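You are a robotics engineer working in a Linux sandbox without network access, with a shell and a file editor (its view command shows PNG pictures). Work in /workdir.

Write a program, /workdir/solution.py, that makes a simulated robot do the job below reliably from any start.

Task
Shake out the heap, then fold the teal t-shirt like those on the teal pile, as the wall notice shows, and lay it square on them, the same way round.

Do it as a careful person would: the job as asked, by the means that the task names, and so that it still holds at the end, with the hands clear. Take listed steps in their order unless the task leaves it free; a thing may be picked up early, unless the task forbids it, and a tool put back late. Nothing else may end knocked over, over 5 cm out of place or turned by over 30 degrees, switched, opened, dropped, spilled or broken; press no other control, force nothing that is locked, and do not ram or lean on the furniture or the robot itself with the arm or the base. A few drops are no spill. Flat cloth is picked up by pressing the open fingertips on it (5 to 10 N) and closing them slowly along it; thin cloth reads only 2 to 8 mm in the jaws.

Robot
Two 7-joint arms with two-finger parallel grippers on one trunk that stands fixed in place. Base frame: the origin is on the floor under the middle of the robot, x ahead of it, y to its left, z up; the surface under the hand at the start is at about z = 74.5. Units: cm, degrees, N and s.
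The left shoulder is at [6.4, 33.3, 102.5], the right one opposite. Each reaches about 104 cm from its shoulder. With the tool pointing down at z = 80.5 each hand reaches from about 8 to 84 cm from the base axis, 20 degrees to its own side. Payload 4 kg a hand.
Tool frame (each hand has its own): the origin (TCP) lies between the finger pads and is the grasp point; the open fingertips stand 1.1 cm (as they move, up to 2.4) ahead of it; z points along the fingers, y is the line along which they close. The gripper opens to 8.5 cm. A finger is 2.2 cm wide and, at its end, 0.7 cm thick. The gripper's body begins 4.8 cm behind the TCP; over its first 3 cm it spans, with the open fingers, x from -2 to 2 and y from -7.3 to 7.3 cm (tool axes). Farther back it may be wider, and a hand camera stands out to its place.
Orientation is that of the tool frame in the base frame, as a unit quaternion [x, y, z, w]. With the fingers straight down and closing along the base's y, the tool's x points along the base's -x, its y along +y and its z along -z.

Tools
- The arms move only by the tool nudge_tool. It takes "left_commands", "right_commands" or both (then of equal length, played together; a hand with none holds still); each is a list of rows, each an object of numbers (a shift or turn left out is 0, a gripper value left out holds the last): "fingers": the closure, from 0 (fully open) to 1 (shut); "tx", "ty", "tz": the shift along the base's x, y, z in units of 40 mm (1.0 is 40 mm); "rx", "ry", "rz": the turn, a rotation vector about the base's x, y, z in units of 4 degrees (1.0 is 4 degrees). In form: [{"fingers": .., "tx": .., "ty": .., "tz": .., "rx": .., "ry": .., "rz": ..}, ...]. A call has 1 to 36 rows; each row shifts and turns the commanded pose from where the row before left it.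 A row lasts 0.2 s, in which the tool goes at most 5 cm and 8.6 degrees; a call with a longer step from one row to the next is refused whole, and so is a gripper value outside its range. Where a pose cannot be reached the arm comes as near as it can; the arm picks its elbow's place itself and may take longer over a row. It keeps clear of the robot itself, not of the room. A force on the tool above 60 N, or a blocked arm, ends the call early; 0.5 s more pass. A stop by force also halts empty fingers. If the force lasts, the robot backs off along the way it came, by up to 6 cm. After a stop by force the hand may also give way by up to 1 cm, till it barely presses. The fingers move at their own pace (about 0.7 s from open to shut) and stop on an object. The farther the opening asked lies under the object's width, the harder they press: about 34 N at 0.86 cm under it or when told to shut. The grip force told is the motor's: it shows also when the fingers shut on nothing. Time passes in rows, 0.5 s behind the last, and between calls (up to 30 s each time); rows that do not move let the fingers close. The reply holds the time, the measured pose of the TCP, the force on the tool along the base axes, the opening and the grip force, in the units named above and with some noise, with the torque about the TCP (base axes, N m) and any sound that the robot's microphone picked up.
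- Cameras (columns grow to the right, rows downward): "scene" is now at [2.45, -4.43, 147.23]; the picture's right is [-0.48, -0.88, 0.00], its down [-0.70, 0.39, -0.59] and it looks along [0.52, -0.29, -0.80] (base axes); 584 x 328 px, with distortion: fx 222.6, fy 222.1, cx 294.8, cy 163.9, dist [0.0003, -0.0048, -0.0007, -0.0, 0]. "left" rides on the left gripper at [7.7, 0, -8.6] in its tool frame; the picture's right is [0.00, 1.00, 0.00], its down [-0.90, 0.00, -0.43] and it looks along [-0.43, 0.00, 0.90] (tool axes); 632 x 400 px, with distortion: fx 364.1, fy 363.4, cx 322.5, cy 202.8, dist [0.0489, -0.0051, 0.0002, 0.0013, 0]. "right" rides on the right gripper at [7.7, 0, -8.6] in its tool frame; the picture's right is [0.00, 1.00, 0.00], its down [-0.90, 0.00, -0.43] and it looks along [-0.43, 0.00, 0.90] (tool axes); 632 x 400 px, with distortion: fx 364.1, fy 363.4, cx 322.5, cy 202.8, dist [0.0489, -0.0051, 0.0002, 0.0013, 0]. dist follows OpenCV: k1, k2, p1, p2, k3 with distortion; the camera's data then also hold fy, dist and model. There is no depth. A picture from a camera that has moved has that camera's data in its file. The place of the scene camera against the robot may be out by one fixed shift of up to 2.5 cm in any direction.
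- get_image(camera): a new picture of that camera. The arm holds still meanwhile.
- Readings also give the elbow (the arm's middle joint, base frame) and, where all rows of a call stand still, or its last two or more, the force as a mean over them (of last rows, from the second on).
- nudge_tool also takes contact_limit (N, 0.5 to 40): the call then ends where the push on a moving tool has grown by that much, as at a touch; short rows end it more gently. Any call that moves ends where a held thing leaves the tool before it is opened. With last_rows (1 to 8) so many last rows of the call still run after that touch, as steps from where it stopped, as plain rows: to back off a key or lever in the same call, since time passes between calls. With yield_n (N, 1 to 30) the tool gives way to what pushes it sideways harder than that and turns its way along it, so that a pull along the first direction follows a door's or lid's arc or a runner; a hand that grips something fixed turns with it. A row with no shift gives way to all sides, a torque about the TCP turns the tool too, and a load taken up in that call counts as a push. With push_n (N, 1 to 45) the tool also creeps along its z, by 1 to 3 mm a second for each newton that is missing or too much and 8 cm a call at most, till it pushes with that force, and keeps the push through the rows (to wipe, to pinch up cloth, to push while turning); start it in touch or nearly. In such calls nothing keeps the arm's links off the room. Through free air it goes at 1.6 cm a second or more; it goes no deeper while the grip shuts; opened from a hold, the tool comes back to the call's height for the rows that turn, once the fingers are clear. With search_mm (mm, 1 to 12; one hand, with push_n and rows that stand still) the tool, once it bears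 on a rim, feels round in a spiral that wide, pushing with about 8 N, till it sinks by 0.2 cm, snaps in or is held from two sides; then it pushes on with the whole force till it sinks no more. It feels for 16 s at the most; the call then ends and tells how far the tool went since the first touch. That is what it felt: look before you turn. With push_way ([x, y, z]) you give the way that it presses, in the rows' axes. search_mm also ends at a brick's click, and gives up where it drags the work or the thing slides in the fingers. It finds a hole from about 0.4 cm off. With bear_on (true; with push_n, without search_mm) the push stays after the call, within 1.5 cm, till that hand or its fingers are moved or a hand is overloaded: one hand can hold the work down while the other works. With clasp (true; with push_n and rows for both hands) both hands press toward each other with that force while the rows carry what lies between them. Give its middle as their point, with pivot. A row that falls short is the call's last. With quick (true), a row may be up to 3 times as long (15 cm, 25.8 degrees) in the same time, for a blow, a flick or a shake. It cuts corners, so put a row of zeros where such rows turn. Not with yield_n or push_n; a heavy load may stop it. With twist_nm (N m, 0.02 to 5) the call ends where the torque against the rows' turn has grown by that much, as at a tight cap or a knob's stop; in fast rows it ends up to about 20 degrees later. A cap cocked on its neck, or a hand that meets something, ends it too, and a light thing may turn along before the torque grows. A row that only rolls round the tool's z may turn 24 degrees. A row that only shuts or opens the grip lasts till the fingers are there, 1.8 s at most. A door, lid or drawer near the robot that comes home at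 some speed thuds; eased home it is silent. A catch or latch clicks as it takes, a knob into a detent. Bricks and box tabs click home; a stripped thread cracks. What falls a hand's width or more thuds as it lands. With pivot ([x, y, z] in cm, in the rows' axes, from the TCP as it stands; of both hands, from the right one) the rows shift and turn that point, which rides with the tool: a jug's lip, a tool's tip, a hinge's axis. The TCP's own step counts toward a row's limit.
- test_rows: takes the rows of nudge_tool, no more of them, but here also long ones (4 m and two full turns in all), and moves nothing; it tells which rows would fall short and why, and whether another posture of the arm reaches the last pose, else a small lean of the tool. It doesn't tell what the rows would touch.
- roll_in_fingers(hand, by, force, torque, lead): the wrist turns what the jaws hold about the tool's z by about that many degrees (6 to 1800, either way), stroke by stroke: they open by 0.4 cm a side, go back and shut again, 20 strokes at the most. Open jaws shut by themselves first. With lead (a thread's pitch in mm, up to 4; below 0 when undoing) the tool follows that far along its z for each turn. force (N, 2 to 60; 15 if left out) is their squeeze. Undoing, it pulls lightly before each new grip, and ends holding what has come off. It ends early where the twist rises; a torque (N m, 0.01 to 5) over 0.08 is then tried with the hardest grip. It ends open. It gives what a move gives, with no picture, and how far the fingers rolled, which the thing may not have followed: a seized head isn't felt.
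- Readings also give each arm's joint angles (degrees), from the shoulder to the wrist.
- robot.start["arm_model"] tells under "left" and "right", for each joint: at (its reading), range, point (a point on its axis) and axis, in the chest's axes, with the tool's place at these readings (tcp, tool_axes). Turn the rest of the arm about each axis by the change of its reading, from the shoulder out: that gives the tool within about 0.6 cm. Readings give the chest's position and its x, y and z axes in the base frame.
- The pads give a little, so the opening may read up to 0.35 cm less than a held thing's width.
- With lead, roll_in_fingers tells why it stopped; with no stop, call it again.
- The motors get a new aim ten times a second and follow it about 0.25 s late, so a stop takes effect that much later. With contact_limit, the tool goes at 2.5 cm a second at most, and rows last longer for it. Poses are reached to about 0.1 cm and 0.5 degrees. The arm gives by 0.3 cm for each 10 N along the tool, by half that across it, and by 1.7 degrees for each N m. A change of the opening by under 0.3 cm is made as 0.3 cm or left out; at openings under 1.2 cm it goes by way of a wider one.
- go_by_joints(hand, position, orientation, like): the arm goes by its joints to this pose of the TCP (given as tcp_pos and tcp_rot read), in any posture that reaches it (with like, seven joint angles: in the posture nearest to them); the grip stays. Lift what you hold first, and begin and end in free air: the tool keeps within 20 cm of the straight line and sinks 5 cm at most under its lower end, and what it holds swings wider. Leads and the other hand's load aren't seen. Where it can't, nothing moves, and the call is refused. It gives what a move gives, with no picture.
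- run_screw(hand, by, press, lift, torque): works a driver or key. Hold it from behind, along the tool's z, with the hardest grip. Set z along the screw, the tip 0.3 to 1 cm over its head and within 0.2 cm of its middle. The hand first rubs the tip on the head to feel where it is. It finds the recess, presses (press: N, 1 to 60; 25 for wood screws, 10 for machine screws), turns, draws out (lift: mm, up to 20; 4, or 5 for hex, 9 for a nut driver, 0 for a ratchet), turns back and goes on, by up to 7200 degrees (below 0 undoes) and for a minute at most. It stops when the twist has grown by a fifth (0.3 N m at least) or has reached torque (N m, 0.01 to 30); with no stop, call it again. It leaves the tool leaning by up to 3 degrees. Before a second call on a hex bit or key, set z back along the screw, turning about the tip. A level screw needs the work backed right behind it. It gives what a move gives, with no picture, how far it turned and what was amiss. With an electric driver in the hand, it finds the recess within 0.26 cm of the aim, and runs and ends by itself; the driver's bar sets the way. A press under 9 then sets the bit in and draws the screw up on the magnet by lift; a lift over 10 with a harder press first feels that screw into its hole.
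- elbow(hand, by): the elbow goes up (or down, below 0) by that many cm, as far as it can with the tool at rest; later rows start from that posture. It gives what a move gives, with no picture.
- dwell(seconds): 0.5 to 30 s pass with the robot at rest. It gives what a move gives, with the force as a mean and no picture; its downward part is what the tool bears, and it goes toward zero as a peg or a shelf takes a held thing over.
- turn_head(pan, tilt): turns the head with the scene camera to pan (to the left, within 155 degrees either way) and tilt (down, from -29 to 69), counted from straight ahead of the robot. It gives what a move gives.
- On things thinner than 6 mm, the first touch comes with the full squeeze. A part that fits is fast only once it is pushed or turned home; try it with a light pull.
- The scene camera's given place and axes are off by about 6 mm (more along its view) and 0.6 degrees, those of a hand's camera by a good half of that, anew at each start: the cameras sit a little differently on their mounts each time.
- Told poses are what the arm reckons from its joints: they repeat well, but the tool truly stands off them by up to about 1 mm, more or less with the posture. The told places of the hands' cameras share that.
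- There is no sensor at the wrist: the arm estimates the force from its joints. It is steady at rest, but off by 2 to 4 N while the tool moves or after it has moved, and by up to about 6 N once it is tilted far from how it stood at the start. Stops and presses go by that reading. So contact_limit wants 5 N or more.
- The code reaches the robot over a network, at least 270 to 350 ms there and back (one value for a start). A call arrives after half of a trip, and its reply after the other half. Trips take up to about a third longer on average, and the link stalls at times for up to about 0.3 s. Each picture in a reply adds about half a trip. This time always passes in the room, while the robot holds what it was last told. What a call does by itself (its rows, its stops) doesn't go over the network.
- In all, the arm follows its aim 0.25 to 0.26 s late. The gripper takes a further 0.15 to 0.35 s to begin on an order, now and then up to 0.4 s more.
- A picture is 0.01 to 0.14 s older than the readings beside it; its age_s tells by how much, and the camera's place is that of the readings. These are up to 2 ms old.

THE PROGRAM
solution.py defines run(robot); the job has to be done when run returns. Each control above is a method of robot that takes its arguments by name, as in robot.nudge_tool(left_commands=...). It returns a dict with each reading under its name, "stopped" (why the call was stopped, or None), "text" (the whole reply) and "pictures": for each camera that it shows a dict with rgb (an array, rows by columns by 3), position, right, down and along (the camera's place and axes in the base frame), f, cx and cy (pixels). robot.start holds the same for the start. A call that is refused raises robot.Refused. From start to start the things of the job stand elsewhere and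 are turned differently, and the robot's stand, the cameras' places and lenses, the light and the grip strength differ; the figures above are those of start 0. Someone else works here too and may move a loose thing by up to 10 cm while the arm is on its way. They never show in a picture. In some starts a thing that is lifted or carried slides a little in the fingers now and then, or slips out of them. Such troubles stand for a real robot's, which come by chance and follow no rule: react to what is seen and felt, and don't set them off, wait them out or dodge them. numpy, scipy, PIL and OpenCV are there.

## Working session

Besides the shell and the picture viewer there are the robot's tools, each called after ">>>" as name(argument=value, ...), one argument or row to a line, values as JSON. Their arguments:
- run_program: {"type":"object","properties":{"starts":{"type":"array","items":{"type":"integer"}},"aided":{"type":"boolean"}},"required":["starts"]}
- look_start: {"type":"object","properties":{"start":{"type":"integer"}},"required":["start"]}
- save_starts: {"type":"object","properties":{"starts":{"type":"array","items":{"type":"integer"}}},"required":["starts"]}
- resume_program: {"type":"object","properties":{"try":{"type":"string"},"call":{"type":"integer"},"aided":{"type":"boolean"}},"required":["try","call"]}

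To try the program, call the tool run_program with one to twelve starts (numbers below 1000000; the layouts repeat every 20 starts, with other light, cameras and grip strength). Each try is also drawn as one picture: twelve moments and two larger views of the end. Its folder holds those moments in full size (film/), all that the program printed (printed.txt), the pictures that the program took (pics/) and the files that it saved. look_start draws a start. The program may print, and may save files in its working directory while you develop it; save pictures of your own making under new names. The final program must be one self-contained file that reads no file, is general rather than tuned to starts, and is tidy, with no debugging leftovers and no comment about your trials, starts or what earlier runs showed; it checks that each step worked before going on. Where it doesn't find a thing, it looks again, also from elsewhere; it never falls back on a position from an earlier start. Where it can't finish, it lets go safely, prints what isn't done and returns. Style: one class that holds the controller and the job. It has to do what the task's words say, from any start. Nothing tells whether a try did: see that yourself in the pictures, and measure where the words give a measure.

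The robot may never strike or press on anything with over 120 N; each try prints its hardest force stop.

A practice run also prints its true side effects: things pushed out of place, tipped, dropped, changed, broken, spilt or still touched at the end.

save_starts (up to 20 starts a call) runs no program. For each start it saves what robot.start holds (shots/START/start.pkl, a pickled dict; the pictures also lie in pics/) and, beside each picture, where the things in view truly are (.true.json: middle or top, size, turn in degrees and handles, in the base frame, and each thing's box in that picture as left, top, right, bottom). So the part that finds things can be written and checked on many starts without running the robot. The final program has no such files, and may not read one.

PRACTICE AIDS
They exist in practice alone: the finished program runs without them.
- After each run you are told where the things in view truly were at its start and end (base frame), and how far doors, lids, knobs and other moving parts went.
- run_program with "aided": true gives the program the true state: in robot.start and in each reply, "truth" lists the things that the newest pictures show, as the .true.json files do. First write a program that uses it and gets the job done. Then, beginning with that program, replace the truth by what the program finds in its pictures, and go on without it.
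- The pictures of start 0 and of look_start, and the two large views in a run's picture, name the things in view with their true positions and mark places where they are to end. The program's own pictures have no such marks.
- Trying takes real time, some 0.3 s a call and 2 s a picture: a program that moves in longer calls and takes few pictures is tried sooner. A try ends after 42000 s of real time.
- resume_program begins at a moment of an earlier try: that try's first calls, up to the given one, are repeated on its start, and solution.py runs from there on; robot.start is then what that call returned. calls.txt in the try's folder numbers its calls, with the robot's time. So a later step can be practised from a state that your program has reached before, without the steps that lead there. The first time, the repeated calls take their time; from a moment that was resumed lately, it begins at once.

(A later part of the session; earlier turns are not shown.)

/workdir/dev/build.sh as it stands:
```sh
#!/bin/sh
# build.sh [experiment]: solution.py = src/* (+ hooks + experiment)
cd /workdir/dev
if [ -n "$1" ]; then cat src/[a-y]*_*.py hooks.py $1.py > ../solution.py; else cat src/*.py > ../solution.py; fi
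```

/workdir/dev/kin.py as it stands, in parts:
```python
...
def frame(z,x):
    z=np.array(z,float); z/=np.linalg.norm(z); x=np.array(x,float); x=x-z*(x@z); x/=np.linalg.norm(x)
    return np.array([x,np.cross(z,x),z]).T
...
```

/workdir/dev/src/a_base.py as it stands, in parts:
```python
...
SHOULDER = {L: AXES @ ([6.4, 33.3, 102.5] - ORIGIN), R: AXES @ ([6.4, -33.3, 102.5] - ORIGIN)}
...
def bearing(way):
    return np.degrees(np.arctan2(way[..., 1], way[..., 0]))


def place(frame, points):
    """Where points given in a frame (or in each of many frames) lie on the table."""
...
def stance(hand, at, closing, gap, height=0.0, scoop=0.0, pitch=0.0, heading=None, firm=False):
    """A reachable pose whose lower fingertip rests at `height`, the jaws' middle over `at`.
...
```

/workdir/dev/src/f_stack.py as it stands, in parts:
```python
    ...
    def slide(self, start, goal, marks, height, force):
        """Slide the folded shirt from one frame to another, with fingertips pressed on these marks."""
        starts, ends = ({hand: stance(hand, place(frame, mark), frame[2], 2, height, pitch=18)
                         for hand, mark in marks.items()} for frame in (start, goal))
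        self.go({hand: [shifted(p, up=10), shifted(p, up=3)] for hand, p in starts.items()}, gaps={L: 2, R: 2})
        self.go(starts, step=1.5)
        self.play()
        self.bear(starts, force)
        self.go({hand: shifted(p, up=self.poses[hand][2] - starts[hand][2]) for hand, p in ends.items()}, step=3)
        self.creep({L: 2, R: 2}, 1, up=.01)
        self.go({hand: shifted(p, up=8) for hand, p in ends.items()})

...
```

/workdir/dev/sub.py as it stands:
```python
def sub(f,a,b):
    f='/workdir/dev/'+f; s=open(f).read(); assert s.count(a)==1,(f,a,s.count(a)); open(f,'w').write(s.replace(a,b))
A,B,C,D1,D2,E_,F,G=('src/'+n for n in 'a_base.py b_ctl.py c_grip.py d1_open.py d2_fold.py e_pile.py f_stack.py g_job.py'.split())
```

```bash
cd /workdir/dev; cat > e9.py <<'EOF'
from sub import *
sub(F,'''        starts, ends = ({hand: stance(hand, place(frame, mark), frame[2], 2, height, pitch=18)
                         for hand, mark in marks.items()} for frame in (start, goal))
''','''        closing = {L: bearing(start[:2] - SHOULDER[L][:2]) - 95, R: start[2]}
        starts, ends = ({hand: stance(hand, place(frame, mark), closing[hand], 2, height, pitch=18)
                         for hand, mark in marks.items()} for frame in (start, goal))
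''')
EOF
PYTHONPATH=. python3 e9.py; ./build.sh x30
for o in "(2,-1.5,4)" "(-2.5,1,-6)" "(-3,0,4)" "(3,2,-3)"; do OFF=$o DRY=1 python3 dry2.py 55 > /tmp/d.txt 2>&1; echo $o; sed -n '/== squaring/,/== check_stack/p' /tmp/d.txt | grep -v pic | cut -c1-230; done; sed -n '/== slide_package/,/== fetch_pile/p' /tmp/d.txt | cut -c1-230;  sed -n '/== fetch_pile/,/box/p' /tmp/d.txt | cut -c1-230
```

```text
(2,-1.5,4)
== squaring
#89[231.8|10] look<view_pile(4) R[ 8.3 69.2 51. ] F[0 0 0] g8.50 q-46,3,-21,65,7,91,-18
   fit square_up [ 9.7 74.3 15.8] 0.31
#91[235.9|10] slide<square_up(14) L[ 8.3 59.8  5.2] F[0 0 0] g2.00 q67,72,-9,30,7,50,2 R[ 2.1 78.   5. ] F[0 0 0] g2.00 q-35,37,-12,108,24,19,-24
#92[240.4|11] look<view_pile(18) L[-28.  38.  16.] F[0 0 0] g2.00 q39,31,-7,90,3,44,3 R[ 8.3 69.2 51. ] F[0 0 0] g8.50 q-45,3,-20,65,6,91,-18
   fit square_up [ 8.5 74.9 13.6] 0.54
== check_stack
(-2.5,1,-6)
== squaring
#89[231.8|8] look<view_pile(4) R[ 8.3 69.2 51. ] F[0 0 0] g8.50 q-46,3,-21,65,7,91,-18
   fit square_up [ 7.2 75.4 11. ] 0.32
#91[236.1|8] slide<square_up(15) L[11.4 63.8  5.3] F[0 0 0] g2.00 q69,74,-6,31,8,37,-3 R[12.2 83.3  5. ] F[0 0 0] g2.00 q-46,39,-11,102,18,22,-14
#92[240.8|8] look<view_pile(19) L[-28.  38.  16.] F[0 0 0] g2.00 q39,31,-7,90,3,44,3 R[ 8.3 69.2 51. ] F[0 0 0] g8.50 q-48,3,-23,65,7,91,-18
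   fit square_up [ 8.5 74.9 13.6] 0.54
== check_stack
(-3,0,4)
== squaring
#89[231.8|7] look<view_pile(4) R[ 8.3 69.2 51. ] F[0 0 0] g8.50 q-46,3,-21,65,7,91,-18
   fit square_up [ 7.1 74.7 15.7] 0.32
#91[236.1|7] slide<square_up(15) L[13.2 63.4  5.4] F[0 0 0] g2.00 q70,74,-5,31,9,35,-5 R[10.9 82.9  5. ] F[0 0 0] g2.00 q-48,39,-14,102,15,22,-2
#92[240.6|8] look<view_pile(18) L[-28.  38.  16.] F[0 0 0] g2.00 q39,31,-7,90,3,44,3 R[ 8.3 69.2 51. ] F[0 0 0] g8.50 q-48,3,-24,65,7,91,-19
   fit square_up [ 8.5 74.9 13.6] 0.54
== check_stack
(3,2,-3)
== squaring
#89[231.8|7] look<view_pile(4) R[ 8.3 69.2 51. ] F[0 0 0] g8.50 q-46,3,-21,65,7,91,-18
   fit square_up [10.4 75.8 12.4] 0.27
#91[235.9|7] slide<square_up(14) L[ 8.  62.8  5.3] F[0 0 0] g2.00 q65,73,-9,31,7,42,4 R[ 3.9 81.6  5. ] F[0 0 0] g2.00 q-36,39,-12,102,24,23,-27
#92[240.4|7] look<view_pile(18) L[-28.  38.  16.] F[0 0 0] g2.00 q40,31,-6,90,3,44,4 R[ 8.3 69.2 51. ] F[0 0 0] g8.50 q-43,3,-18,65,6,91,-18
   fit square_up [ 8.5 74.9 13.6] 0.54
== check_stack
== slide_package
#55[157.4|5] look<find_package(35) L[-28.  38.  16.] F[0 0 0] g2.20 q38,31,-9,90,5,45,2 R[-16.  60.  51.] F[0 0 0] g8.50 q14,15,-1,50,19,101,-54
#56 pic right
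   box find_package [-16.5  65.5  -1. ] [28.45, 37.57]
#57[161.3|5] slide<slide_package(13) L[-25.8  52.1   0.9] F[0 0 0] g2.00 q40,58,-10,67,7,38,9 R[-24.1  71.6   0.9] F[0 0 0] g2.00 q9,51,3,84,20,36,-68
#58[162.4|5] bear<slide(1) L[-25.8  52.1   0.5] F[0 0 0] g2.00 q40,58,-10,67,7,37,9 R[-24.1  71.6   0.5] F[0 0 0] g2.00 q9,51,3,84,20,36,-69
== fetch_pile
== fetch_pile
#59[166.7|5] look<find_package(17) L[-28.  38.  16.] F[0 0 0] g2.00 q38,31,-9,90,5,45,2 R[-22.5  66.5  51. ] F[0 0 0] g8.50 q13,30,0,28,20,106,-50
#60 pic right
   box find_package [-22.5  72.5   9. ] [28.46, 37.55]
```

```bash
cd /workdir/dev; ls -t *.py | head -40 | tr '\n' ' '; echo; cat loc.py | cut -c1-260; cat $(ls -t l[0-9]*.py | head -1) | cut -c1-260
```

```text
e9.py dry2.py script.py x30.py e8.py e7.py z5.py e6.py z4.py q3.py z3.py q2.py z2.py z1.py m8.py hm.py m7.py x29.py y0.py e5.py k2.py e4.py e3.py e2.py e1.py m5.py m6.py q1.py z0.py t3.py t2.py n1.py n0.py t1.py x28.py m4.py mock.py k1.py hooks.py m3.py 
"""local robot = mock arms + my cloth model.  S=Sim(srcdir, overrides); S.c = ShirtFolder"""
import sys,os,glob,types,time,pickle
sys.path.insert(0,'/workdir/dev')
import cloth as CL, hands as HS, render as RD, mock as MK
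import numpy as np, cv2
from scipy.spatial.transform import Rotation as Rot
np.set_printoptions(precision=1,suppress=True,linewidth=170)
PAT=dict(hem=(25,0),pit=(25.3,40),cuff=(30,38.8),tip=(37,50.5),sh=(22.5,61),neck=(7.5,65.7))
class Robot(MK.Mock):
    def __init__(s,x,n=0,**kw):
        super().__init__(n); s.x=x; s.w=HS.World(H=PAT,**{**dict(Lb=1.55,mu_c=.8,mu_t=.45),**kw}); s.c=s.w.c; s.c.set_pile(65.7,76.2,-4); s.H=dict(zip(('left','right'),s.w.h)); s.film=None; s.verbose=True
        s.sync()
    def tab(s,p,R): return s.x.AXES@(p-s.x.ORIGIN),s.x.AXES@R
    def sync(s):
        for h in s.arm: s.H[h].p,s.H[h].R=s.tab(*s.arm[h].fk(s.q[h])[:2])
    def rep(s):
        for h in s.arm: s.gap[h]=0 if s.H[h].read<.01 else min(s.H[h].read,.9) if s.H[h].state=='held' else s.H[h].read
        r=super().rep()
        for h in s.arm:
            c,Rm,_,_=s.arm[h].fk(s.q[h]); z=c[2]-74.5+(2.4-s.x.fingertip_retreat(s.gap[h]))*Rm[2,2]-1.1*abs(Rm[2,0])-(s.gap[h]/2+.7)*abs(Rm[2,1]); r[h+'_ft_force']=np.array([0,0,9. if z<1 else 0])
        return r
    def nudge_tool(s,left_commands=None,right_commands=None,quick=False,**kw):
        C={h:r for h,r in (('left',left_commands),('right',right_commands)) if r}; n=len(next(iter(C.values()))); cur={h:s.arm[h].fk(s.q[h])[:2] for h in C}
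        for i in range(n):
            for h in C:
                r=C[h][i]; p,R=cur[h]
                cur[h]=p+4*np.array([r[k] for k in('tx','ty','tz')]),Rot.from_rotvec(np.radians(4*np.array([r[k] for k in('rx','ry','rz')]))).as_matrix()@R
                if 'fingers' in r: s.H[h].aim=8.5*(1-r['fingers'])
            s.w.advance(.22,[s.tab(*cur[h]) if h in C else None for h in ('left','right')])
            if s.film is not None and any(len(h.ids) for h in s.w.h): s.film.append(s.c.X.copy())
        s.w.advance(.6); r=super().nudge_tool(left_commands,right_commands,quick)
        if s.verbose and (r['text'] or s.clear[0]<11): print('  ',r['text'].strip(),'clear',s.clear)
        return r
    def elbow(s,hand,by): return s.rep()
    def get_image(s,camera):
        x=s.x; p=dict(s.start['pictures'][camera]); c,Rm,_,_=s.arm[camera].fk(s.q[camera])
        p.update(position=c+Rm@[7.7,0,-8.6],right=Rm@[0,1,0],down=Rm@[-.903,0,-.43],along=Rm@[-.43,0,.903])
        im=np.full(p['rgb'].shape,(150,160,158),np.uint8); Hh,W=im.shape[:2]
        poly=x.place(s.c.pile,np.array([(-1,-1),(1,-1),(1,1),(-1,1)])*[14.3,18.3]); P=x.outline(np.r_[poly,poly[:1]])[0]
        cv2.fillPoly(im,[(np.stack(x.project(p,np.c_[P,0*P[:,0]+3.3]),1).clip(-3e3,3e3)*8).astype(np.int32)],(40,110,115),shift=3)
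        X=s.c.X.astype(float); al=x.AXES@p['along']; z=(X-x.AXES@(p['position']-x.ORIGIN))@al
        tid,B,D=RD.raster(np.stack(x.project(p,X),1),z,s.c.T,W,Hh); m=tid>=0; im=im.reshape(-1,3); im[m]=RD.cloth_pixels(s.c,X,tid[m],B[m],al).clip(0,255)
        p['rgb']=im.reshape(Hh,W,3); return {'pictures':{camera:p}}
class Sim:
    def __init__(s,src='src',over={},n=0,extra='',**kw):
        s.x=x=types.ModuleType('x'); exec(''.join(open(f).read() for f in sorted(glob.glob(f'/workdir/dev/{src}/[a-y]*_*.py')))+extra,x.__dict__); x.__dict__.update(over)
        s.r=Robot(x,n,**kw); s.cl=s.r.c; s.f=x.ShirtFolder(s.r); s.f.pile=np.array(s.cl.pile,float); s.ims=[]
    def flat(s,u,v,turn,up=False):
        m=s.x.place([u,v,turn],[0,32]); s.cl.flat(*m,turn+90,up); s.r.w.advance(.4)
    def snap(s,tag='',box=(-50,40,40,122),sc=3.6,el=90,X=None):
        im=np.ascontiguousarray(RD.view(s.cl,X,box=box,s=sc,el=el)); cv2.putText(im,f'{tag} {(s.cl.X if X is None else X)[:,2].max():.1f}',(3,12),0,.4,(0,0,255),1)
        for u in range(-40,41,10): cv2.line(im,(int((u-box[0])*sc),im.shape[0]-8),(int((u-box[0])*sc),im.shape[0]),(0,0,0))
        s.ims.append(im); return im
    def do(s,*steps,snap=True):
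        for st in steps:
            t=time.time(); getattr(s.f,st)(); s.f.play(); print(st,f'{time.time()-t:.0f}s',flush=True)
            if snap: s.snap(st)
    def at(s,*P): return np.array([s.r.w.at(*p) for p in P])
    def save(s,k): pickle.dump((s.cl.X.copy(),s.cl.pile),open(f'/tmp/{k}.pkl','wb'))
    def load(s,k):
        X,p=pickle.load(open(f'/tmp/{k}.pkl','rb')); s.put(X); s.cl.set_pile(*p); s.f.pile=np.array(p,float)
    def put(s,X):
        for h in s.r.w.h: h.drop()
        s.cl.x[:,:s.cl.n]=X.T; s.cl.v[:]=0; s.cl.stamp+=5; s.cl.still=0; s.r.w.advance(.1)
    def side(s,tag='',X=None):
        """view from the left (v to the right), for hanging shapes"""
        X=np.array(s.cl.X if X is None else X,float); Y=np.c_[X[:,1]-80,X[:,2]+45,-X[:,0]+60]; p=s.cl.pile; s.cl.pile=(300,0,0); im=s.snap(tag,X=Y); s.cl.pile=p; return im
def branch(S,jobs,par=1):
    """run each job (callable) in a forked copy; gather the images"""
    out=[]; tag=os.getpid()
    for a in range(0,len(jobs),par):
        ps=[]
        for i in range(a,min(a+par,len(jobs))):
            sys.stdout.flush(); p=os.fork()
            if not p:
                S.ims=[]
                try: jobs[i]()
                except Exception as e: print('ERR',i,repr(e)); S.ims+=[np.zeros((20,20,3),np.uint8)]*2
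                pickle.dump(S.ims,open(f'/tmp/br{tag}_{i}.pkl','wb')); sys.stdout.flush(); os._exit(0)
            ps.append(p)
        for p in ps: os.waitpid(p,0)
    for i in range(len(jobs)): out+=pickle.load(open(f'/tmp/br{tag}_{i}.pkl','rb'))
    return out
from fl import *
k=int(sys.argv[1]); F=np.array([-22.5,72.5,9]); S=package(k,F,(1.7,2.0)[k-1]); x=S.x; f=S.f; L,R=x.L,x.R
stats(S,F,'pk'); close(S,F,'pk',0)
P=x.within(F,S.cl.X[:,:2]); w=np.ptp(P[:,0]); size=np.array([w,np.ptp(P[:,1])]); pile=np.r_[x.place(F,[(w+28.6)/2+2.2,0]),F[2]]; S.cl.set_pile(*pile); f.pile=pile
U=np.r_[x.unit(F[2]),0]; V=np.r_[x.unit(F[2]+90),0]
def flip(tag,Ly=4,Ry=23,rotL=0,rotR=53,Lmode='side',inset=2.5,hend=6.8,top=19,bite=2.35,gap=5.5,tilt=30):
    def j():
        W=S.r.w; st={}
        for i,(hand,y) in enumerate(((L,Ly),(R,Ry))):
            if hand==L and Lmode=='end':
                at=x.place(F,[-w/2+y,-size[1]/2+1.6]); ax=x.attitude(np.r_[0,0,0,tilt*x.unit(F[2]+90),F[2]+180]); g=5; tips=np.r_[at,(g/2+.7)*abs(ax[2,1])]
            else:
                g=gap; p=x.stance(hand,x.place(F,[-w/2+bite,y-size[1]/2]),F[2],gap,scoop=18,pitch=25,firm=True); tips,ax=p[:3],x.attitude(p)
            h=W.h[i]; h.drop(); h.gap=h.aim=g; h.R=ax; h.p=tips-2.4*ax[:,2]-[0,0,.4]; h.aim=0; st[i]=tips+[0,0,1.5],ax
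        W.advance(1.2); paths={}
        for i,y in enumerate((Ly,Ry)):
            tips,ax=st[i]; M=S.cl.M[W.h[i].ids,:2]
            end=np.r_[x.place(pile,[14.3-y,-18+2.5] if i==0 and Lmode=='end' else [14.3-inset,y-size[1]/2]),hend]
            sh=np.interp(np.linspace(0,1,20),[0,.13,.3,.58,.76,1],[0,.1,.27,.6,.8,1]); z=np.interp(sh,[0,.1,.27,.6,.8,1],[tips[2],9,top-2,top,top,hend]); paths[i]=[]
            for s,zz in zip(sh,z):
                if i==0 and Lmode=='end':
                    zz-=(y-2.5)*np.sin(np.pi*s)*.8; A=x.attitude(np.r_[0,0,0,(tilt+15*s)*x.unit(F[2]+90-rotL*s),F[2]+180-rotL*s-180*np.interp(s,[0,.1,.27,.6,.8,1],[0,.12,.33,.6,.72,1])])
                else: A=Rot.from_rotvec(V*np.radians((rotL,rotR)[i])*s).as_matrix()@ax
                paths[i].append((np.r_[(tips+s*(end-tips))[:2],zz],A))
        direct(S,paths); W.advance(.5)
        for h in W.h: h.aim=3
        W.advance(1.5); stats(S,pile,tag); close(S,pile,tag)
    return j
J=[flip('027'),flip('R85',rotR=85),flip('both85',rotL=85,rotR=85),flip('end',Ly=3,Lmode='end',rotR=85),flip('end yaw',Ly=3,Lmode='end',rotR=85,rotL=30)]
RD.sheet(S.ims+branch(S,J),6,f'o{k}.png')
```

```bash
cd /workdir/dev; cat y0.py | cut -c1-260; cat m7.py | cut -c1-240; sed -n 1,30p fl.py | cut -c1-240
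```

```text
from loc import *
k=int(sys.argv[1]); ims=[]
for Lb in {1:(1.4,),2:(1.8,)}[k]:
    S=Sim(Lb=Lb); x=S.x; f=S.f; S.flat(-1,52,-4,up=False)
    for name in ('fit','box','fold_line'):
        def wrap(fn=getattr(x,name),name=name):
            def w(*a,**kw):
                r=fn(*a,**kw); print('  ',name,r[0],np.round(r[1],2)); return r
            return w
        setattr(x,name,wrap())
    try:
        fd=f.find_side(-1,x.OPENED); f.fold_left_side(fd); f.play(); S.snap('left',el=60)
        fd=f.find_side(1,x.LAID); print(fd.flat,fd.slack,f.fold_right_side(fd)); f.play(); S.snap('right',el=60)
        S.do('fold_hem'); S.save(f'yy{k}')
    except RuntimeError as e: print('ERR',e); S.snap('err')
    ims+=S.ims
RD.sheet(ims,3,f'o{k}.png')
"""random design over the flip's parameters"""
from fl3 import *
import json
k=int(sys.argv[1]); rng=np.random.default_rng(k+20); t0=time.time(); th=.2
def roll(a,z,at,R0):
    s=a-at; arc=np.pi*R0*.92; t=np.clip(s/arc,0,1)*np.pi; r=R0-z; e=np.maximum(s-arc,0)
    return np.where(s>0,at+r*np.sin(t)-e,a),np.where(s>0,R0-r*np.cos(t),z)
def make(skew,narrow,mu):
    S=Sim(mu_t=.6,mu_c=mu,th=th,**CFG[k]); x=S.x; M=S.cl.M; W=S.r.w; S.cl.set_pile(300,0,0)
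    def settle(X,T): S.put(X); S.cl.still=0; W.advance(T); return S.cl.X.astype(float)
    a,y,z=-M[:,0],M[:,1]+52,th*1.1-M[:,2]*th*.55
    a,z=roll(-a,z,11.2-narrow/2,2.3); X=settle(np.c_[-a,y,z],.7)
    a,z=roll(X[:,0],X[:,2],10.6-narrow/2,2.8); X=settle(np.c_[a,X[:,1],z],.9)
    y0=X[:,1]-52; y,z=roll(-y0,X[:,2],-32.9,X[:,2].max()+1.3); y=-y
    X=settle(np.c_[X[:,0]+skew*np.clip((29-y0)/29,0,1),y+30,z],1.2); m=M[:,1]>35; P=X[:,:2]-[(X[m,0].max()+X[m,0].min())/2,(X[:,1].max()+X[:,1].min())/2]
    settle(np.c_[x.place(F,P),X[:,2]],.4); return S
os.makedirs('/tmp/rs3',exist_ok=True); n=0
while time.time()-t0<60*float(sys.argv[2]):
    skew=float(rng.choice([-1,0,1])); mu=float(rng.choice([1.1,1.6])); S=make(skew,.8,mu)
    for _ in range(4):
        U=rng.uniform; n+=1
        p=dict(skew=skew,mu=mu,top=U(7.5,14),early=U(0,1),rr=U(20,90),roll=U(0,100),ang=U(25,65),Ry=(24,31.5)[n%2]+U(-.5,.5),end=U(5,8),Lx=U(-2,2),Ry2=U(-1.5,1),Lz=U(-3,3),gap=U(1,5),bite=U(1.8,2.6),Lb=U(1.4,2))
        T=p['top']; rs=np.array((.1,.27,.6,.82,1))*(1-p['early'])+p['early']*np.array((.2,.6,.9,1,1)); a=np.radians(p['ang'])
        j=flip(S,f'{k}_{n}',Lg=(p['Lb']*1.41*np.cos(a),p['Lb']*1.41*np.sin(a),p['ang'],5.2,22,10),Rg=(p['bite'],p['Ry'],0,5.5,14,27),roll=p['roll'],rr=p['rr'],rs=rs,prof=((.1,.6*T),(.27,.92*T),(.6,T),(.82,max(T,8)),(1,p['end'])),Lend=(p['Lx
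        def g():
            j(); pickle.dump((p,S.cl.X.copy(),S.cl.pile,S.ims),open(f'/tmp/rs3/{k}_{n}.pkl','wb'))
        run(S,[g],f'x{k}',2,110)
"""flip studies"""
from loc import *
from scipy.spatial.transform import Rotation as Rot
def package(k,F,Lb):
    S=Sim(Lb=Lb); x=S.x; X,_=pickle.load(open('/tmp/st2.pkl','rb')); M=S.cl.M; X=X.astype(float)
    a,b=X[S.cl.near(0,0),:2],X[S.cl.near(0,64),:2]; fr=np.r_[a,x.bearing(b-a)-90]; P=x.within(fr,X[:,:2]); z=X[:,2].copy()
    P[:,0]-=(P[:,0].max()+P[:,0].min())/2; P[:,0]*=1.0
    R0=2.75; yf=32.2; s=yf-P[:,1]; arc=np.pi*1.6; th=np.clip(s/arc,0,1)*np.pi; r=R0-z
    y=np.where(s>0,yf-r*np.sin(th)+np.maximum(s-arc,0),P[:,1]); z=np.where(s>0,R0-r*np.cos(th),z)
    P[:,1]=y-(y.max()+y.min())/2; S.put(np.c_[x.place(F,P),z]); S.r.w.advance(1.5); return S
def stats(S,fr,tag):
    x=S.x; X=S.cl.X.astype(float); M=S.cl.M; P=x.within(fr,X[:,:2]); top=(M[:,1]>33); bot=~top
    def ext(m,lo,hi): q=P[m&(P[:,1]>lo)&(P[:,1]<hi),0]; return f'{q.min():.1f},{q.max():.1f}' if len(q) else '-'
    print(tag,'near',ext(top,-16,-10),'|',ext(bot,-16,-10),' mid',ext(top,2,8),'|',ext(bot,2,8),' far',ext(top,11,16),f' y {P[:,1].min():.1f},{P[:,1].max():.1f} hem {P[S.cl.near(0,0),1]:.1f} neck {P[S.cl.near(0,64),0]:.1f} z {X[:,2].max()-3
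def close(S,fr,tag,base=3.9):
    x=S.x; X=S.cl.X.astype(float); p=S.cl.pile; Y=np.c_[x.within(fr,X[:,:2])+[0,75],X[:,2]]; S.cl.pile=(0,75,0) if base else (300,0,0)
    S.snap(tag,box=(-21,21,52,98),sc=5.5,X=Y)
    W,H=S.ims[-1].shape[1],S.ims[-1].shape[0]; tid,B,D=RD.raster(np.c_[(Y[:,0]+21)*5.5,(98-Y[:,1])*5.5],250-Y[:,2],S.cl.T,W,H)
    S.ims.append(cv2.applyColorMap(np.clip((250-D-base)/6*255,0,255).astype(np.uint8).reshape(H,W),cv2.COLORMAP_JET)); S.cl.pile=p
    cv2.rectangle(S.ims[-1],(int(6.7*5.5),int(5*5.5)),(int(35.3*5.5),int(41*5.5)),(255,255,255))
def direct(S,paths,n=None):
    """drive hands without kinematics: paths = {0/1: [(tips, axes)]}"""
    w=S.r.w
    for i in range(len(next(iter(paths.values())))):
        w.advance(.22,[(paths[h][i][0]-2.4*paths[h][i][1][:,2],paths[h][i][1]) if h in paths else None for h in (0,1)])
```

```bash
cd /workdir/dev; (python3 y0.py 1 > /tmp/y1.txt 2>&1 &) ; python3 y0.py 2 > /tmp/y2.txt 2>&1; sleep 8; cat /tmp/y1.txt /tmp/y2.txt | cut -c1-160; python3 -c "
import cv2,numpy as np
cv2.imwrite('o.png',np.vstack([cv2.imread('o1.png'),cv2.imread('o2.png')]))"
```

```text
   fit [-0.9 52.  -4.2] 1.0
   fit [-1.  51.8 -4.1] 0.95
   fit [-1.6 51.8 -4.5] 0.95
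   fit [-14.8  54.1  -2.7] 1.0
   fit [-12.6  52.2   0.3] 0.89
   fit [-11.7  52.1   0.4] 0.91
   fold_line [-26.5  54.7  -3. ] 0.25
True 0.6594073008867309 True
   box [-11.2  85.3  -3. ] [24.7 64. ]
   fold_line [-24.6  53.9  -2.2] 0.4
   fold_line [-0.9 52.7 -3.8] 0.2
   fold_line [-12.7  53.3 -92.8] 0.27
   fit [-27.7  18.5  -3.6] 0.92
fold_hem 26s
   fit [-0.9 52.  -4.2] 1.0
   fit [-1.  51.8 -4.1] 0.95
   fit [-1.6 51.8 -4.5] 0.95
   fit [-14.9  54.1  -2.8] 1.0
   fit [-12.7  52.2   0.1] 0.89
   fit [-11.9  52.1   0.2] 0.91
   fold_line [-26.5  54.7  -3. ] 0.28
True 0.6104778532322888 True
   box [-11.1  85.2  -3. ] [24.5 64.2]
   fold_line [-24.5  53.8  -2.1] 0.19
   fold_line [-1.2 52.6 -4.3] 0.18
   fold_line [-12.8  53.3 -93. ] 0.33
   fit [-26.1  18.3  -2.5] 0.93
fold_hem 29s
```

View /workdir/dev/o.png

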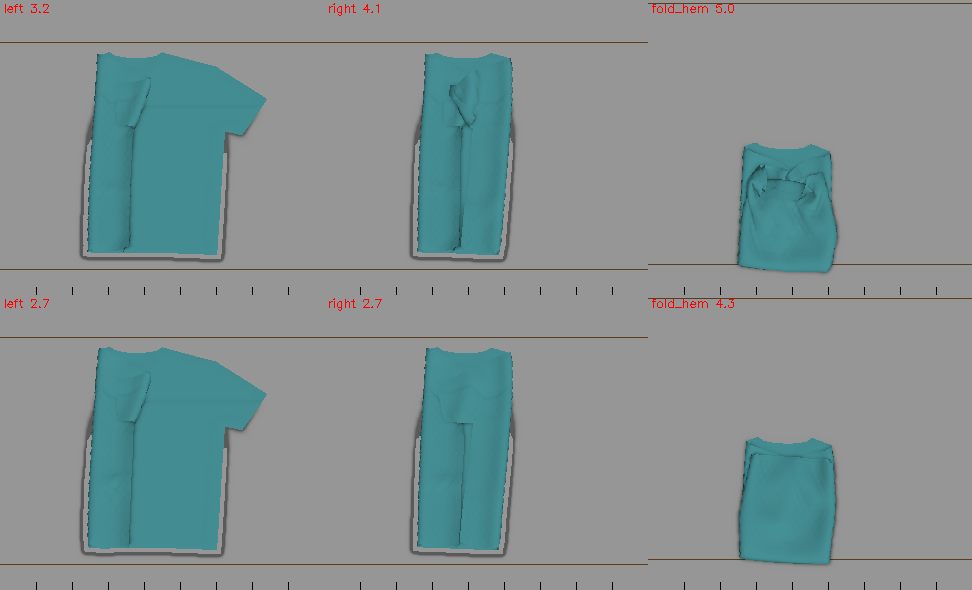

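```bash
cd /workdir/dev; sed 's/Sim(Lb=Lb)/Sim("src_029",Lb=Lb)/; s/S.do(.fold_hem.); S.save(f.yy{k}.)/f.find_strip()/' y0.py > y0b.py; (python3 y0b.py 2 > /tmp/y1.txt 2>&1 &) ; python3 q2.py 2>&1 | cut -c1-200; sleep 45; cat /tmp/y1.txt; cat q2.py | cut -c1-250
```

```text
40 body[-16.1  51.1  -4. ] arm[-15.6  50.9  -2.3] line[-29.2  52.   -1.1] halves[13.1 15. ] edges -11.3/15.5 -12.6/15.3 -13.7/15.2 -14.0/14.4 -14.3/14.1
41 body[-16.5  49.6  -2.4] arm[-20.4  51.7  -6.4] line[-28.7  50.1  -1. ] halves[12.2 14.3] edges -9.8/16.1 -10.6/17.3 -11.5/16.9 -12.3/16.3 -12.3/15.6
42 body[-16.9  51.3  -5. ] arm[-17.3  52.1  -5.1] line[-29.4  52.4  -2.4] halves[12.5 15.1] edges -10.0/16.1 -11.9/15.8 -12.7/16.0 -14.0/15.4 -14.0/14.6
43 body[-16.9  51.   -4.9] arm[-16.9  52.2  -5.3] line[-28.9  52.1  -2.1] halves[12.  15.6] edges -9.6/16.3 -11.6/16.7 -13.4/16.8 -13.4/16.0 -13.2/15.5
44 body[-16.9  51.3  -3.4] arm[-16.4  51.8  -4.6] line[-30.7  52.1  -2.9] halves[13.8 16.2] edges -10.2/15.9 -11.9/16.5 -13.0/16.0 -13.7/15.6 -12.6/15.7
45 body[-16.2  51.   -4.5] arm[-16.8  52.3  -5.2] line[-29.7  52.1  -2.9] halves[13.5 15.4] edges -11.0/15.4 -12.4/16.0 -13.6/16.3 -14.0/16.1 -14.2/15.7
46 body[-16.6  51.6  -5.8] arm[-13.5  51.3  -3. ] line[-31.4  53.1  -4.9] halves[14.9 15.9] edges -10.9/14.6 -13.2/14.6 -14.9/14.3 -15.3/14.0 -15.6/13.6
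47 body[-16.6  51.   -2.2] arm[-18.9  52.   -5.3] line[-30.   51.5  -2.7] halves[13.4 14. ] edges -10.3/16.2 -11.4/16.7 -12.2/17.1 -12.8/16.6 -12.5/15.6
48 body[-17.1  53.5  -3.2] arm[-13.   52.4   0.7] line[-27.5  54.   -1.6] halves[10.4 12. ] edges -8.7/16.9 -9.9/17.2 -10.5/16.9 -10.8/16.5 -10.2/15.6
49 body[-17.   51.4  -4.8] arm[-16.5  52.   -4.1] line[-29.4  52.5  -2.8] halves[12.4 14.4] edges -10.0/16.4 -11.7/16.7 -12.4/16.5 -12.9/15.5 -13.2/14.7
Traceback (most recent call last):
  File "/workdir/dev/q2.py", line 4, in <module>
    s=[g for g in G if g.step=='find_side' and g.prev=='fold_left_side'][-1]; F=frames(s); body,arm=F[0],F[1]
                                                                                                    ~^^^
IndexError: list index out of range
   fit [-0.9 52.  -4.2] 1.0
   fit [-1.  51.8 -4.1] 0.95
   fit [-1.6 51.8 -4.5] 0.95
   fit [-14.9  54.1  -2.8] 1.0
   fit [-12.7  52.2   0.2] 0.93
   fit [-12.   52.2   0.2] 0.94
   fold_line [-27.5  54.7  -1.9] 0.21
True 0.6094565411856898 True
   box [-12.5  85.3  -1.5] [25.1 64.2]
   fold_line [-25.6  53.5  -0.8] 0.23
   fold_line [-1.  52.8 -2. ] 0.18
   fold_line [-13.3  53.1 -92. ] 0.12
from t1 import *
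for k in range(40,52):
    r=f'029_start{k}'; G=looks(r)
    s=[g for g in G if g.step=='find_side' and g.prev=='fold_left_side'][-1]; F=frames(s); body,arm=F[0],F[1]
    ln=[f for f in s.fits if 'fold_line' in f]; line=np.array(re.search(r'\[([^\]]*)\]',ln[0]).group(1).split(),float) if ln else None
    if line is None:
        L=open(f'/workdir/runs/{r}/log.txt').read(); line=np.array(re.findall(r'fold_line fold_right_side \[([^\]]*)\]',L)[-1].split(),float)
    h=x.within(line,[body[:2],x.place(arm,[0,64.1])])[:,0]
    o=f'{k} body{body} arm{arm} line{line} halves{h}'
    t=[g for g in G if g.step=='find_strip']
    if t:
        t=t[-1]; cl=x.patch(view(t,.8),(-16,85)); F=frames(t); left,right=F[1],F[2]
        W=[]
        for y in (3,15,30,45,57):
            c=x.place(body,[0,y]); e=[x.edge_along(cl,c,body[2]+a,25) for a in (180,0)]; W.append([np.nan if q is None else x.within(body,q)[0] for q in e])
        o+=' edges '+' '.join(f'{a:.1f}/{b:.1f}' for a,b in W)
    print(o)
```

```bash
cd /workdir/dev; ./build.sh x30; rm -rf src_030; cp -r src src_030; DRY=1 python3 dry2.py 54 > /tmp/d.txt 2>&1; grep -n "ERROR\|Error\|wrong\|Not done\|!" /tmp/d.txt | cut -c1-200 | head; tail -2 /tmp/d.txt | cut -c1-200
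```

```text
22:   ! clear (38.7, 1.9, 2.3, 0) j6 [30. 48.] dq 26
131:   ! clear (17.5, 2.2, 1.8, 0) j6 [ 7. 64.] dq 18
177:A step went wrong (check stack: forced).
213:   ! clear (38.7, 1.9, 2.3, 0) j6 [30. 49.] dq 26
322:   ! clear (17.5, 2.2, 1.8, 0) j6 [ 7. 64.] dq 18
#240[581.1] joints right like[-105.   31.  -18.   27.   18.   97.   41.] q[-107.   32.  -26.   27.    7.   96.   45.] None
   fit find_pile [65.6 75.  -3.6] 0.98
```

>>> run_program(
  starts=[52,53,54,55,56,57,58,59,60,61,62,63],
  aided=true,
)

```text
start 52: the program ran to its end; ended at 424 s after 155 calls; force stops 0; side effects: none; picture: runs/030_start52/film.png
truly, at the start (base frame, cm): teal t-shirt middle [60.8, -42.1, 78.9], its own corners (two of the hem, then the upper outer ends) [[53.6, -36.0, 74.9], [62.9, -41.5, 74.7], [46.3, -45.3, 75.7], [60.2, -33.0, 74.6]], the middle of its top edge [66.3, -52.1, 75.0], 12% lying open
truly, at the end (base frame, cm): teal t-shirt middle [17.9, -92.2, 79.7], its own corners (two of the hem, then the upper outer ends) [[24.4, -101.9, 79.9], [11.2, -101.0, 79.8], [16.3, -105.3, 78.7], [16.9, -99.3, 79.4]], the middle of its top edge [24.7, -107.7, 78.6], 29% lying open

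start 53: the program ran to its end; ended at 344 s after 122 calls; force stops 0; side effects: none; picture: runs/030_start53/film.png
truly, at the start (base frame, cm): teal t-shirt middle [58.8, -46.5, 78.9], its own corners (two of the hem, then the upper outer ends) [[66.0, -52.5, 74.9], [56.7, -47.0, 74.7], [73.4, -43.2, 75.7], [59.5, -55.5, 74.6]], the middle of its top edge [53.3, -36.5, 75.0], 12% lying open
truly, at the end (base frame, cm): teal t-shirt middle [17.0, -88.4, 79.7], its own corners (two of the hem, then the upper outer ends) [[25.2, -95.0, 79.6], [21.9, -97.3, 79.2], [17.5, -99.4, 79.8], [16.3, -98.1, 79.6]], the middle of its top edge [25.8, -103.9, 78.6], 27% lying open

start 54: the program ran to its end; ended at 463 s after 161 calls; force stops 0; side effects: shop tee is still touched; picture: runs/030_start54/film.png
truly, at the start (base frame, cm): teal t-shirt middle [58.8, -46.5, 78.9], its own corners (two of the hem, then the upper outer ends) [[66.0, -52.5, 74.9], [56.7, -47.0, 74.7], [73.4, -43.2, 75.7], [59.5, -55.5, 74.6]], the middle of its top edge [53.3, -36.5, 75.0], 12% lying open
truly, at the end (base frame, cm): teal t-shirt middle [37.9, -57.8, 79.0], its own corners (two of the hem, then the upper outer ends) [[51.8, -38.4, 75.5], [58.9, -46.4, 77.0], [25.1, -68.4, 84.5], [46.1, -41.9, 77.2]], the middle of its top edge [28.6, -63.5, 80.9], 21% lying open; folded teal t-shirt middle [13.3, -91.9, 75.4], turned -133.0 degrees; folded teal t-shirt middle [11.7, -93.0, 77.4], turned -131.0 degrees

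start 55: the program ran to its end; ended at 331 s after 117 calls; force stops 0; side effects: none; picture: runs/030_start55/film.png
truly, at the start (base frame, cm): teal t-shirt middle [60.8, -42.1, 78.9], its own corners (two of the hem, then the upper outer ends) [[53.6, -36.0, 74.9], [62.9, -41.5, 74.7], [46.3, -45.3, 75.7], [60.2, -33.0, 74.6]], the middle of its top edge [66.3, -52.1, 75.0], 12% lying open
truly, at the end (base frame, cm): teal t-shirt middle [4.0, -95.8, 79.6], its own corners (two of the hem, then the upper outer ends) [[14.3, -98.1, 79.5], [3.8, -104.4, 79.3], [7.4, -109.2, 79.2], [9.9, -103.9, 79.2]], the middle of its top edge [18.8, -107.0, 78.6], 30% lying open

start 56: the program ran to its end; ended at 478 s after 157 calls; force stops 0; side effects: shop pile was pushed out of place; shop tee is still touched; picture: runs/030_start56/film.png
truly, at the start (base frame, cm): teal t-shirt middle [58.8, -46.5, 78.9], its own corners (two of the hem, then the upper outer ends) [[66.0, -52.5, 74.9], [56.7, -47.0, 74.7], [73.4, -43.2, 75.7], [59.5, -55.5, 74.6]], the middle of its top edge [53.3, -36.5, 75.0], 12% lying open
truly, at the end (base frame, cm): teal t-shirt middle [64.1, -37.2, 75.8], its own corners (two of the hem, then the upper outer ends) [[63.6, -52.6, 77.0], [76.4, -38.8, 76.3], [75.8, -41.1, 75.5], [72.8, -35.1, 76.3]], the middle of its top edge [79.4, -49.1, 74.7], 28% lying open; folded teal t-shirt middle [46.5, -59.5, 77.4], turned -121.0 degrees; folded teal t-shirt middle [46.5, -59.6, 75.4], turned -123.0 degrees

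start 57: the program ran to its end; ended at 451 s after 162 calls; force stops 0; side effects: none; picture: runs/030_start57/film.png
truly, at the start (base frame, cm): teal t-shirt middle [58.8, -46.5, 78.9], its own corners (two of the hem, then the upper outer ends) [[66.0, -52.5, 74.9], [56.7, -47.0, 74.7], [73.4, -43.2, 75.7], [59.5, -55.5, 74.6]], the middle of its top edge [53.3, -36.5, 75.0], 12% lying open
truly, at the end (base frame, cm): teal t-shirt middle [43.3, -38.5, 74.1], its own corners (two of the hem, then the upper outer ends) [[17.9, -64.5, 74.8], [49.2, -57.8, 75.2], [49.6, -11.3, 59.3], [53.1, -62.9, 74.6]], the middle of its top edge [65.5, -27.6, 75.2], 48% lying open

start 58: the program ran to its end; ended at 327 s after 120 calls; force stops 0; side effects: none; picture: runs/030_start58/film.png
truly, at the start (base frame, cm): teal t-shirt middle [60.8, -42.1, 78.9], its own corners (two of the hem, then the upper outer ends) [[53.6, -36.0, 74.9], [62.9, -41.5, 74.7], [46.3, -45.3, 75.7], [60.2, -33.0, 74.6]], the middle of its top edge [66.3, -52.1, 75.0], 12% lying open
truly, at the end (base frame, cm): teal t-shirt middle [14.2, -100.7, 79.6], its own corners (two of the hem, then the upper outer ends) [[23.7, -111.0, 79.5], [7.4, -114.0, 79.7], [13.9, -111.5, 79.5], [14.8, -102.9, 79.1]], the middle of its top edge [23.6, -115.7, 78.6], 28% lying open

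start 59: the program ran to its end; ended at 323 s after 123 calls; force stops 0; side effects: none; picture: runs/030_start59/film.png
truly, at the start (base frame, cm): teal t-shirt middle [60.8, -42.1, 78.9], its own corners (two of the hem, then the upper outer ends) [[53.6, -36.0, 74.9], [62.9, -41.5, 74.7], [46.3, -45.3, 75.7], [60.2, -33.0, 74.6]], the middle of its top edge [66.3, -52.1, 75.0], 12% lying open
truly, at the end (base frame, cm): teal t-shirt middle [18.5, -87.7, 79.7], its own corners (two of the hem, then the upper outer ends) [[28.0, -92.7, 80.0], [14.2, -98.7, 79.9], [22.0, -100.5, 79.1], [20.0, -95.8, 78.9]], the middle of its top edge [31.6, -99.1, 78.6], 29% lying open

start 60: the program ran to its end; ended at 449 s after 162 calls; force stops 0; side effects: shop tee is still touched; picture: runs/030_start60/film.png
truly, at the start (base frame, cm): teal t-shirt middle [60.8, -42.1, 78.9], its own corners (two of the hem, then the upper outer ends) [[53.6, -36.0, 74.9], [62.9, -41.5, 74.7], [46.3, -45.3, 75.7], [60.2, -33.0, 74.6]], the middle of its top edge [66.3, -52.1, 75.0], 12% lying open
truly, at the end (base frame, cm): teal t-shirt middle [46.2, -34.4, 75.9], its own corners (two of the hem, then the upper outer ends) [[16.2, -66.1, 74.7], [45.9, -60.7, 74.7], [61.5, -12.1, 75.2], [59.0, -43.0, 74.6]], the middle of its top edge [59.1, -11.3, 80.6], 37% lying open

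start 61: the program ran to its end; ended at 359 s after 107 calls; force stops 0; side effects: none; picture: runs/030_start61/film.png
truly, at the start (base frame, cm): teal t-shirt middle [58.8, -46.5, 78.9], its own corners (two of the hem, then the upper outer ends) [[66.0, -52.5, 74.9], [56.7, -47.0, 74.7], [73.4, -43.2, 75.7], [59.5, -55.5, 74.6]], the middle of its top edge [53.3, -36.5, 75.0], 12% lying open
truly, at the end (base frame, cm): teal t-shirt middle [69.0, -55.7, 75.3], its own corners (two of the hem, then the upper outer ends) [[33.9, -41.6, 75.0], [52.9, -23.3, 76.1], [84.8, -61.4, 77.4], [59.7, -82.7, 74.8]], the middle of its top edge [87.9, -70.2, 74.9], 62% lying open

start 62: the program ran to its end; ended at 347 s after 124 calls; force stops 0; side effects: none; picture: runs/030_start62/film.png
truly, at the start (base frame, cm): teal t-shirt middle [58.8, -46.5, 78.9], its own corners (two of the hem, then the upper outer ends) [[66.0, -52.5, 74.9], [56.7, -47.0, 74.7], [73.4, -43.2, 75.7], [59.5, -55.5, 74.6]], the middle of its top edge [53.3, -36.5, 75.0], 12% lying open
truly, at the end (base frame, cm): teal t-shirt middle [6.2, -100.5, 79.6], its own corners (two of the hem, then the upper outer ends) [[16.4, -105.3, 79.3], [3.0, -111.7, 79.9], [11.2, -112.4, 79.2], [8.2, -108.9, 79.0]], the middle of its top edge [20.1, -109.4, 78.6], 28% lying open

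start 63: the program ran to its end; ended at 454 s after 167 calls; force stops 0; side effects: none; picture: runs/030_start63/film.png
truly, at the start (base frame, cm): teal t-shirt middle [60.8, -42.1, 78.9], its own corners (two of the hem, then the upper outer ends) [[53.6, -36.0, 74.9], [62.9, -41.5, 74.7], [46.3, -45.3, 75.7], [60.2, -33.0, 74.6]], the middle of its top edge [66.3, -52.1, 75.0], 12% lying open
truly, at the end (base frame, cm): teal t-shirt middle [53.8, -68.4, 75.6], its own corners (two of the hem, then the upper outer ends) [[32.4, -51.3, 75.9], [44.1, -64.4, 77.0], [71.1, -51.3, 74.6], [56.9, -92.0, 75.4]], the middle of its top edge [76.1, -74.0, 76.3], 47% lying open
```

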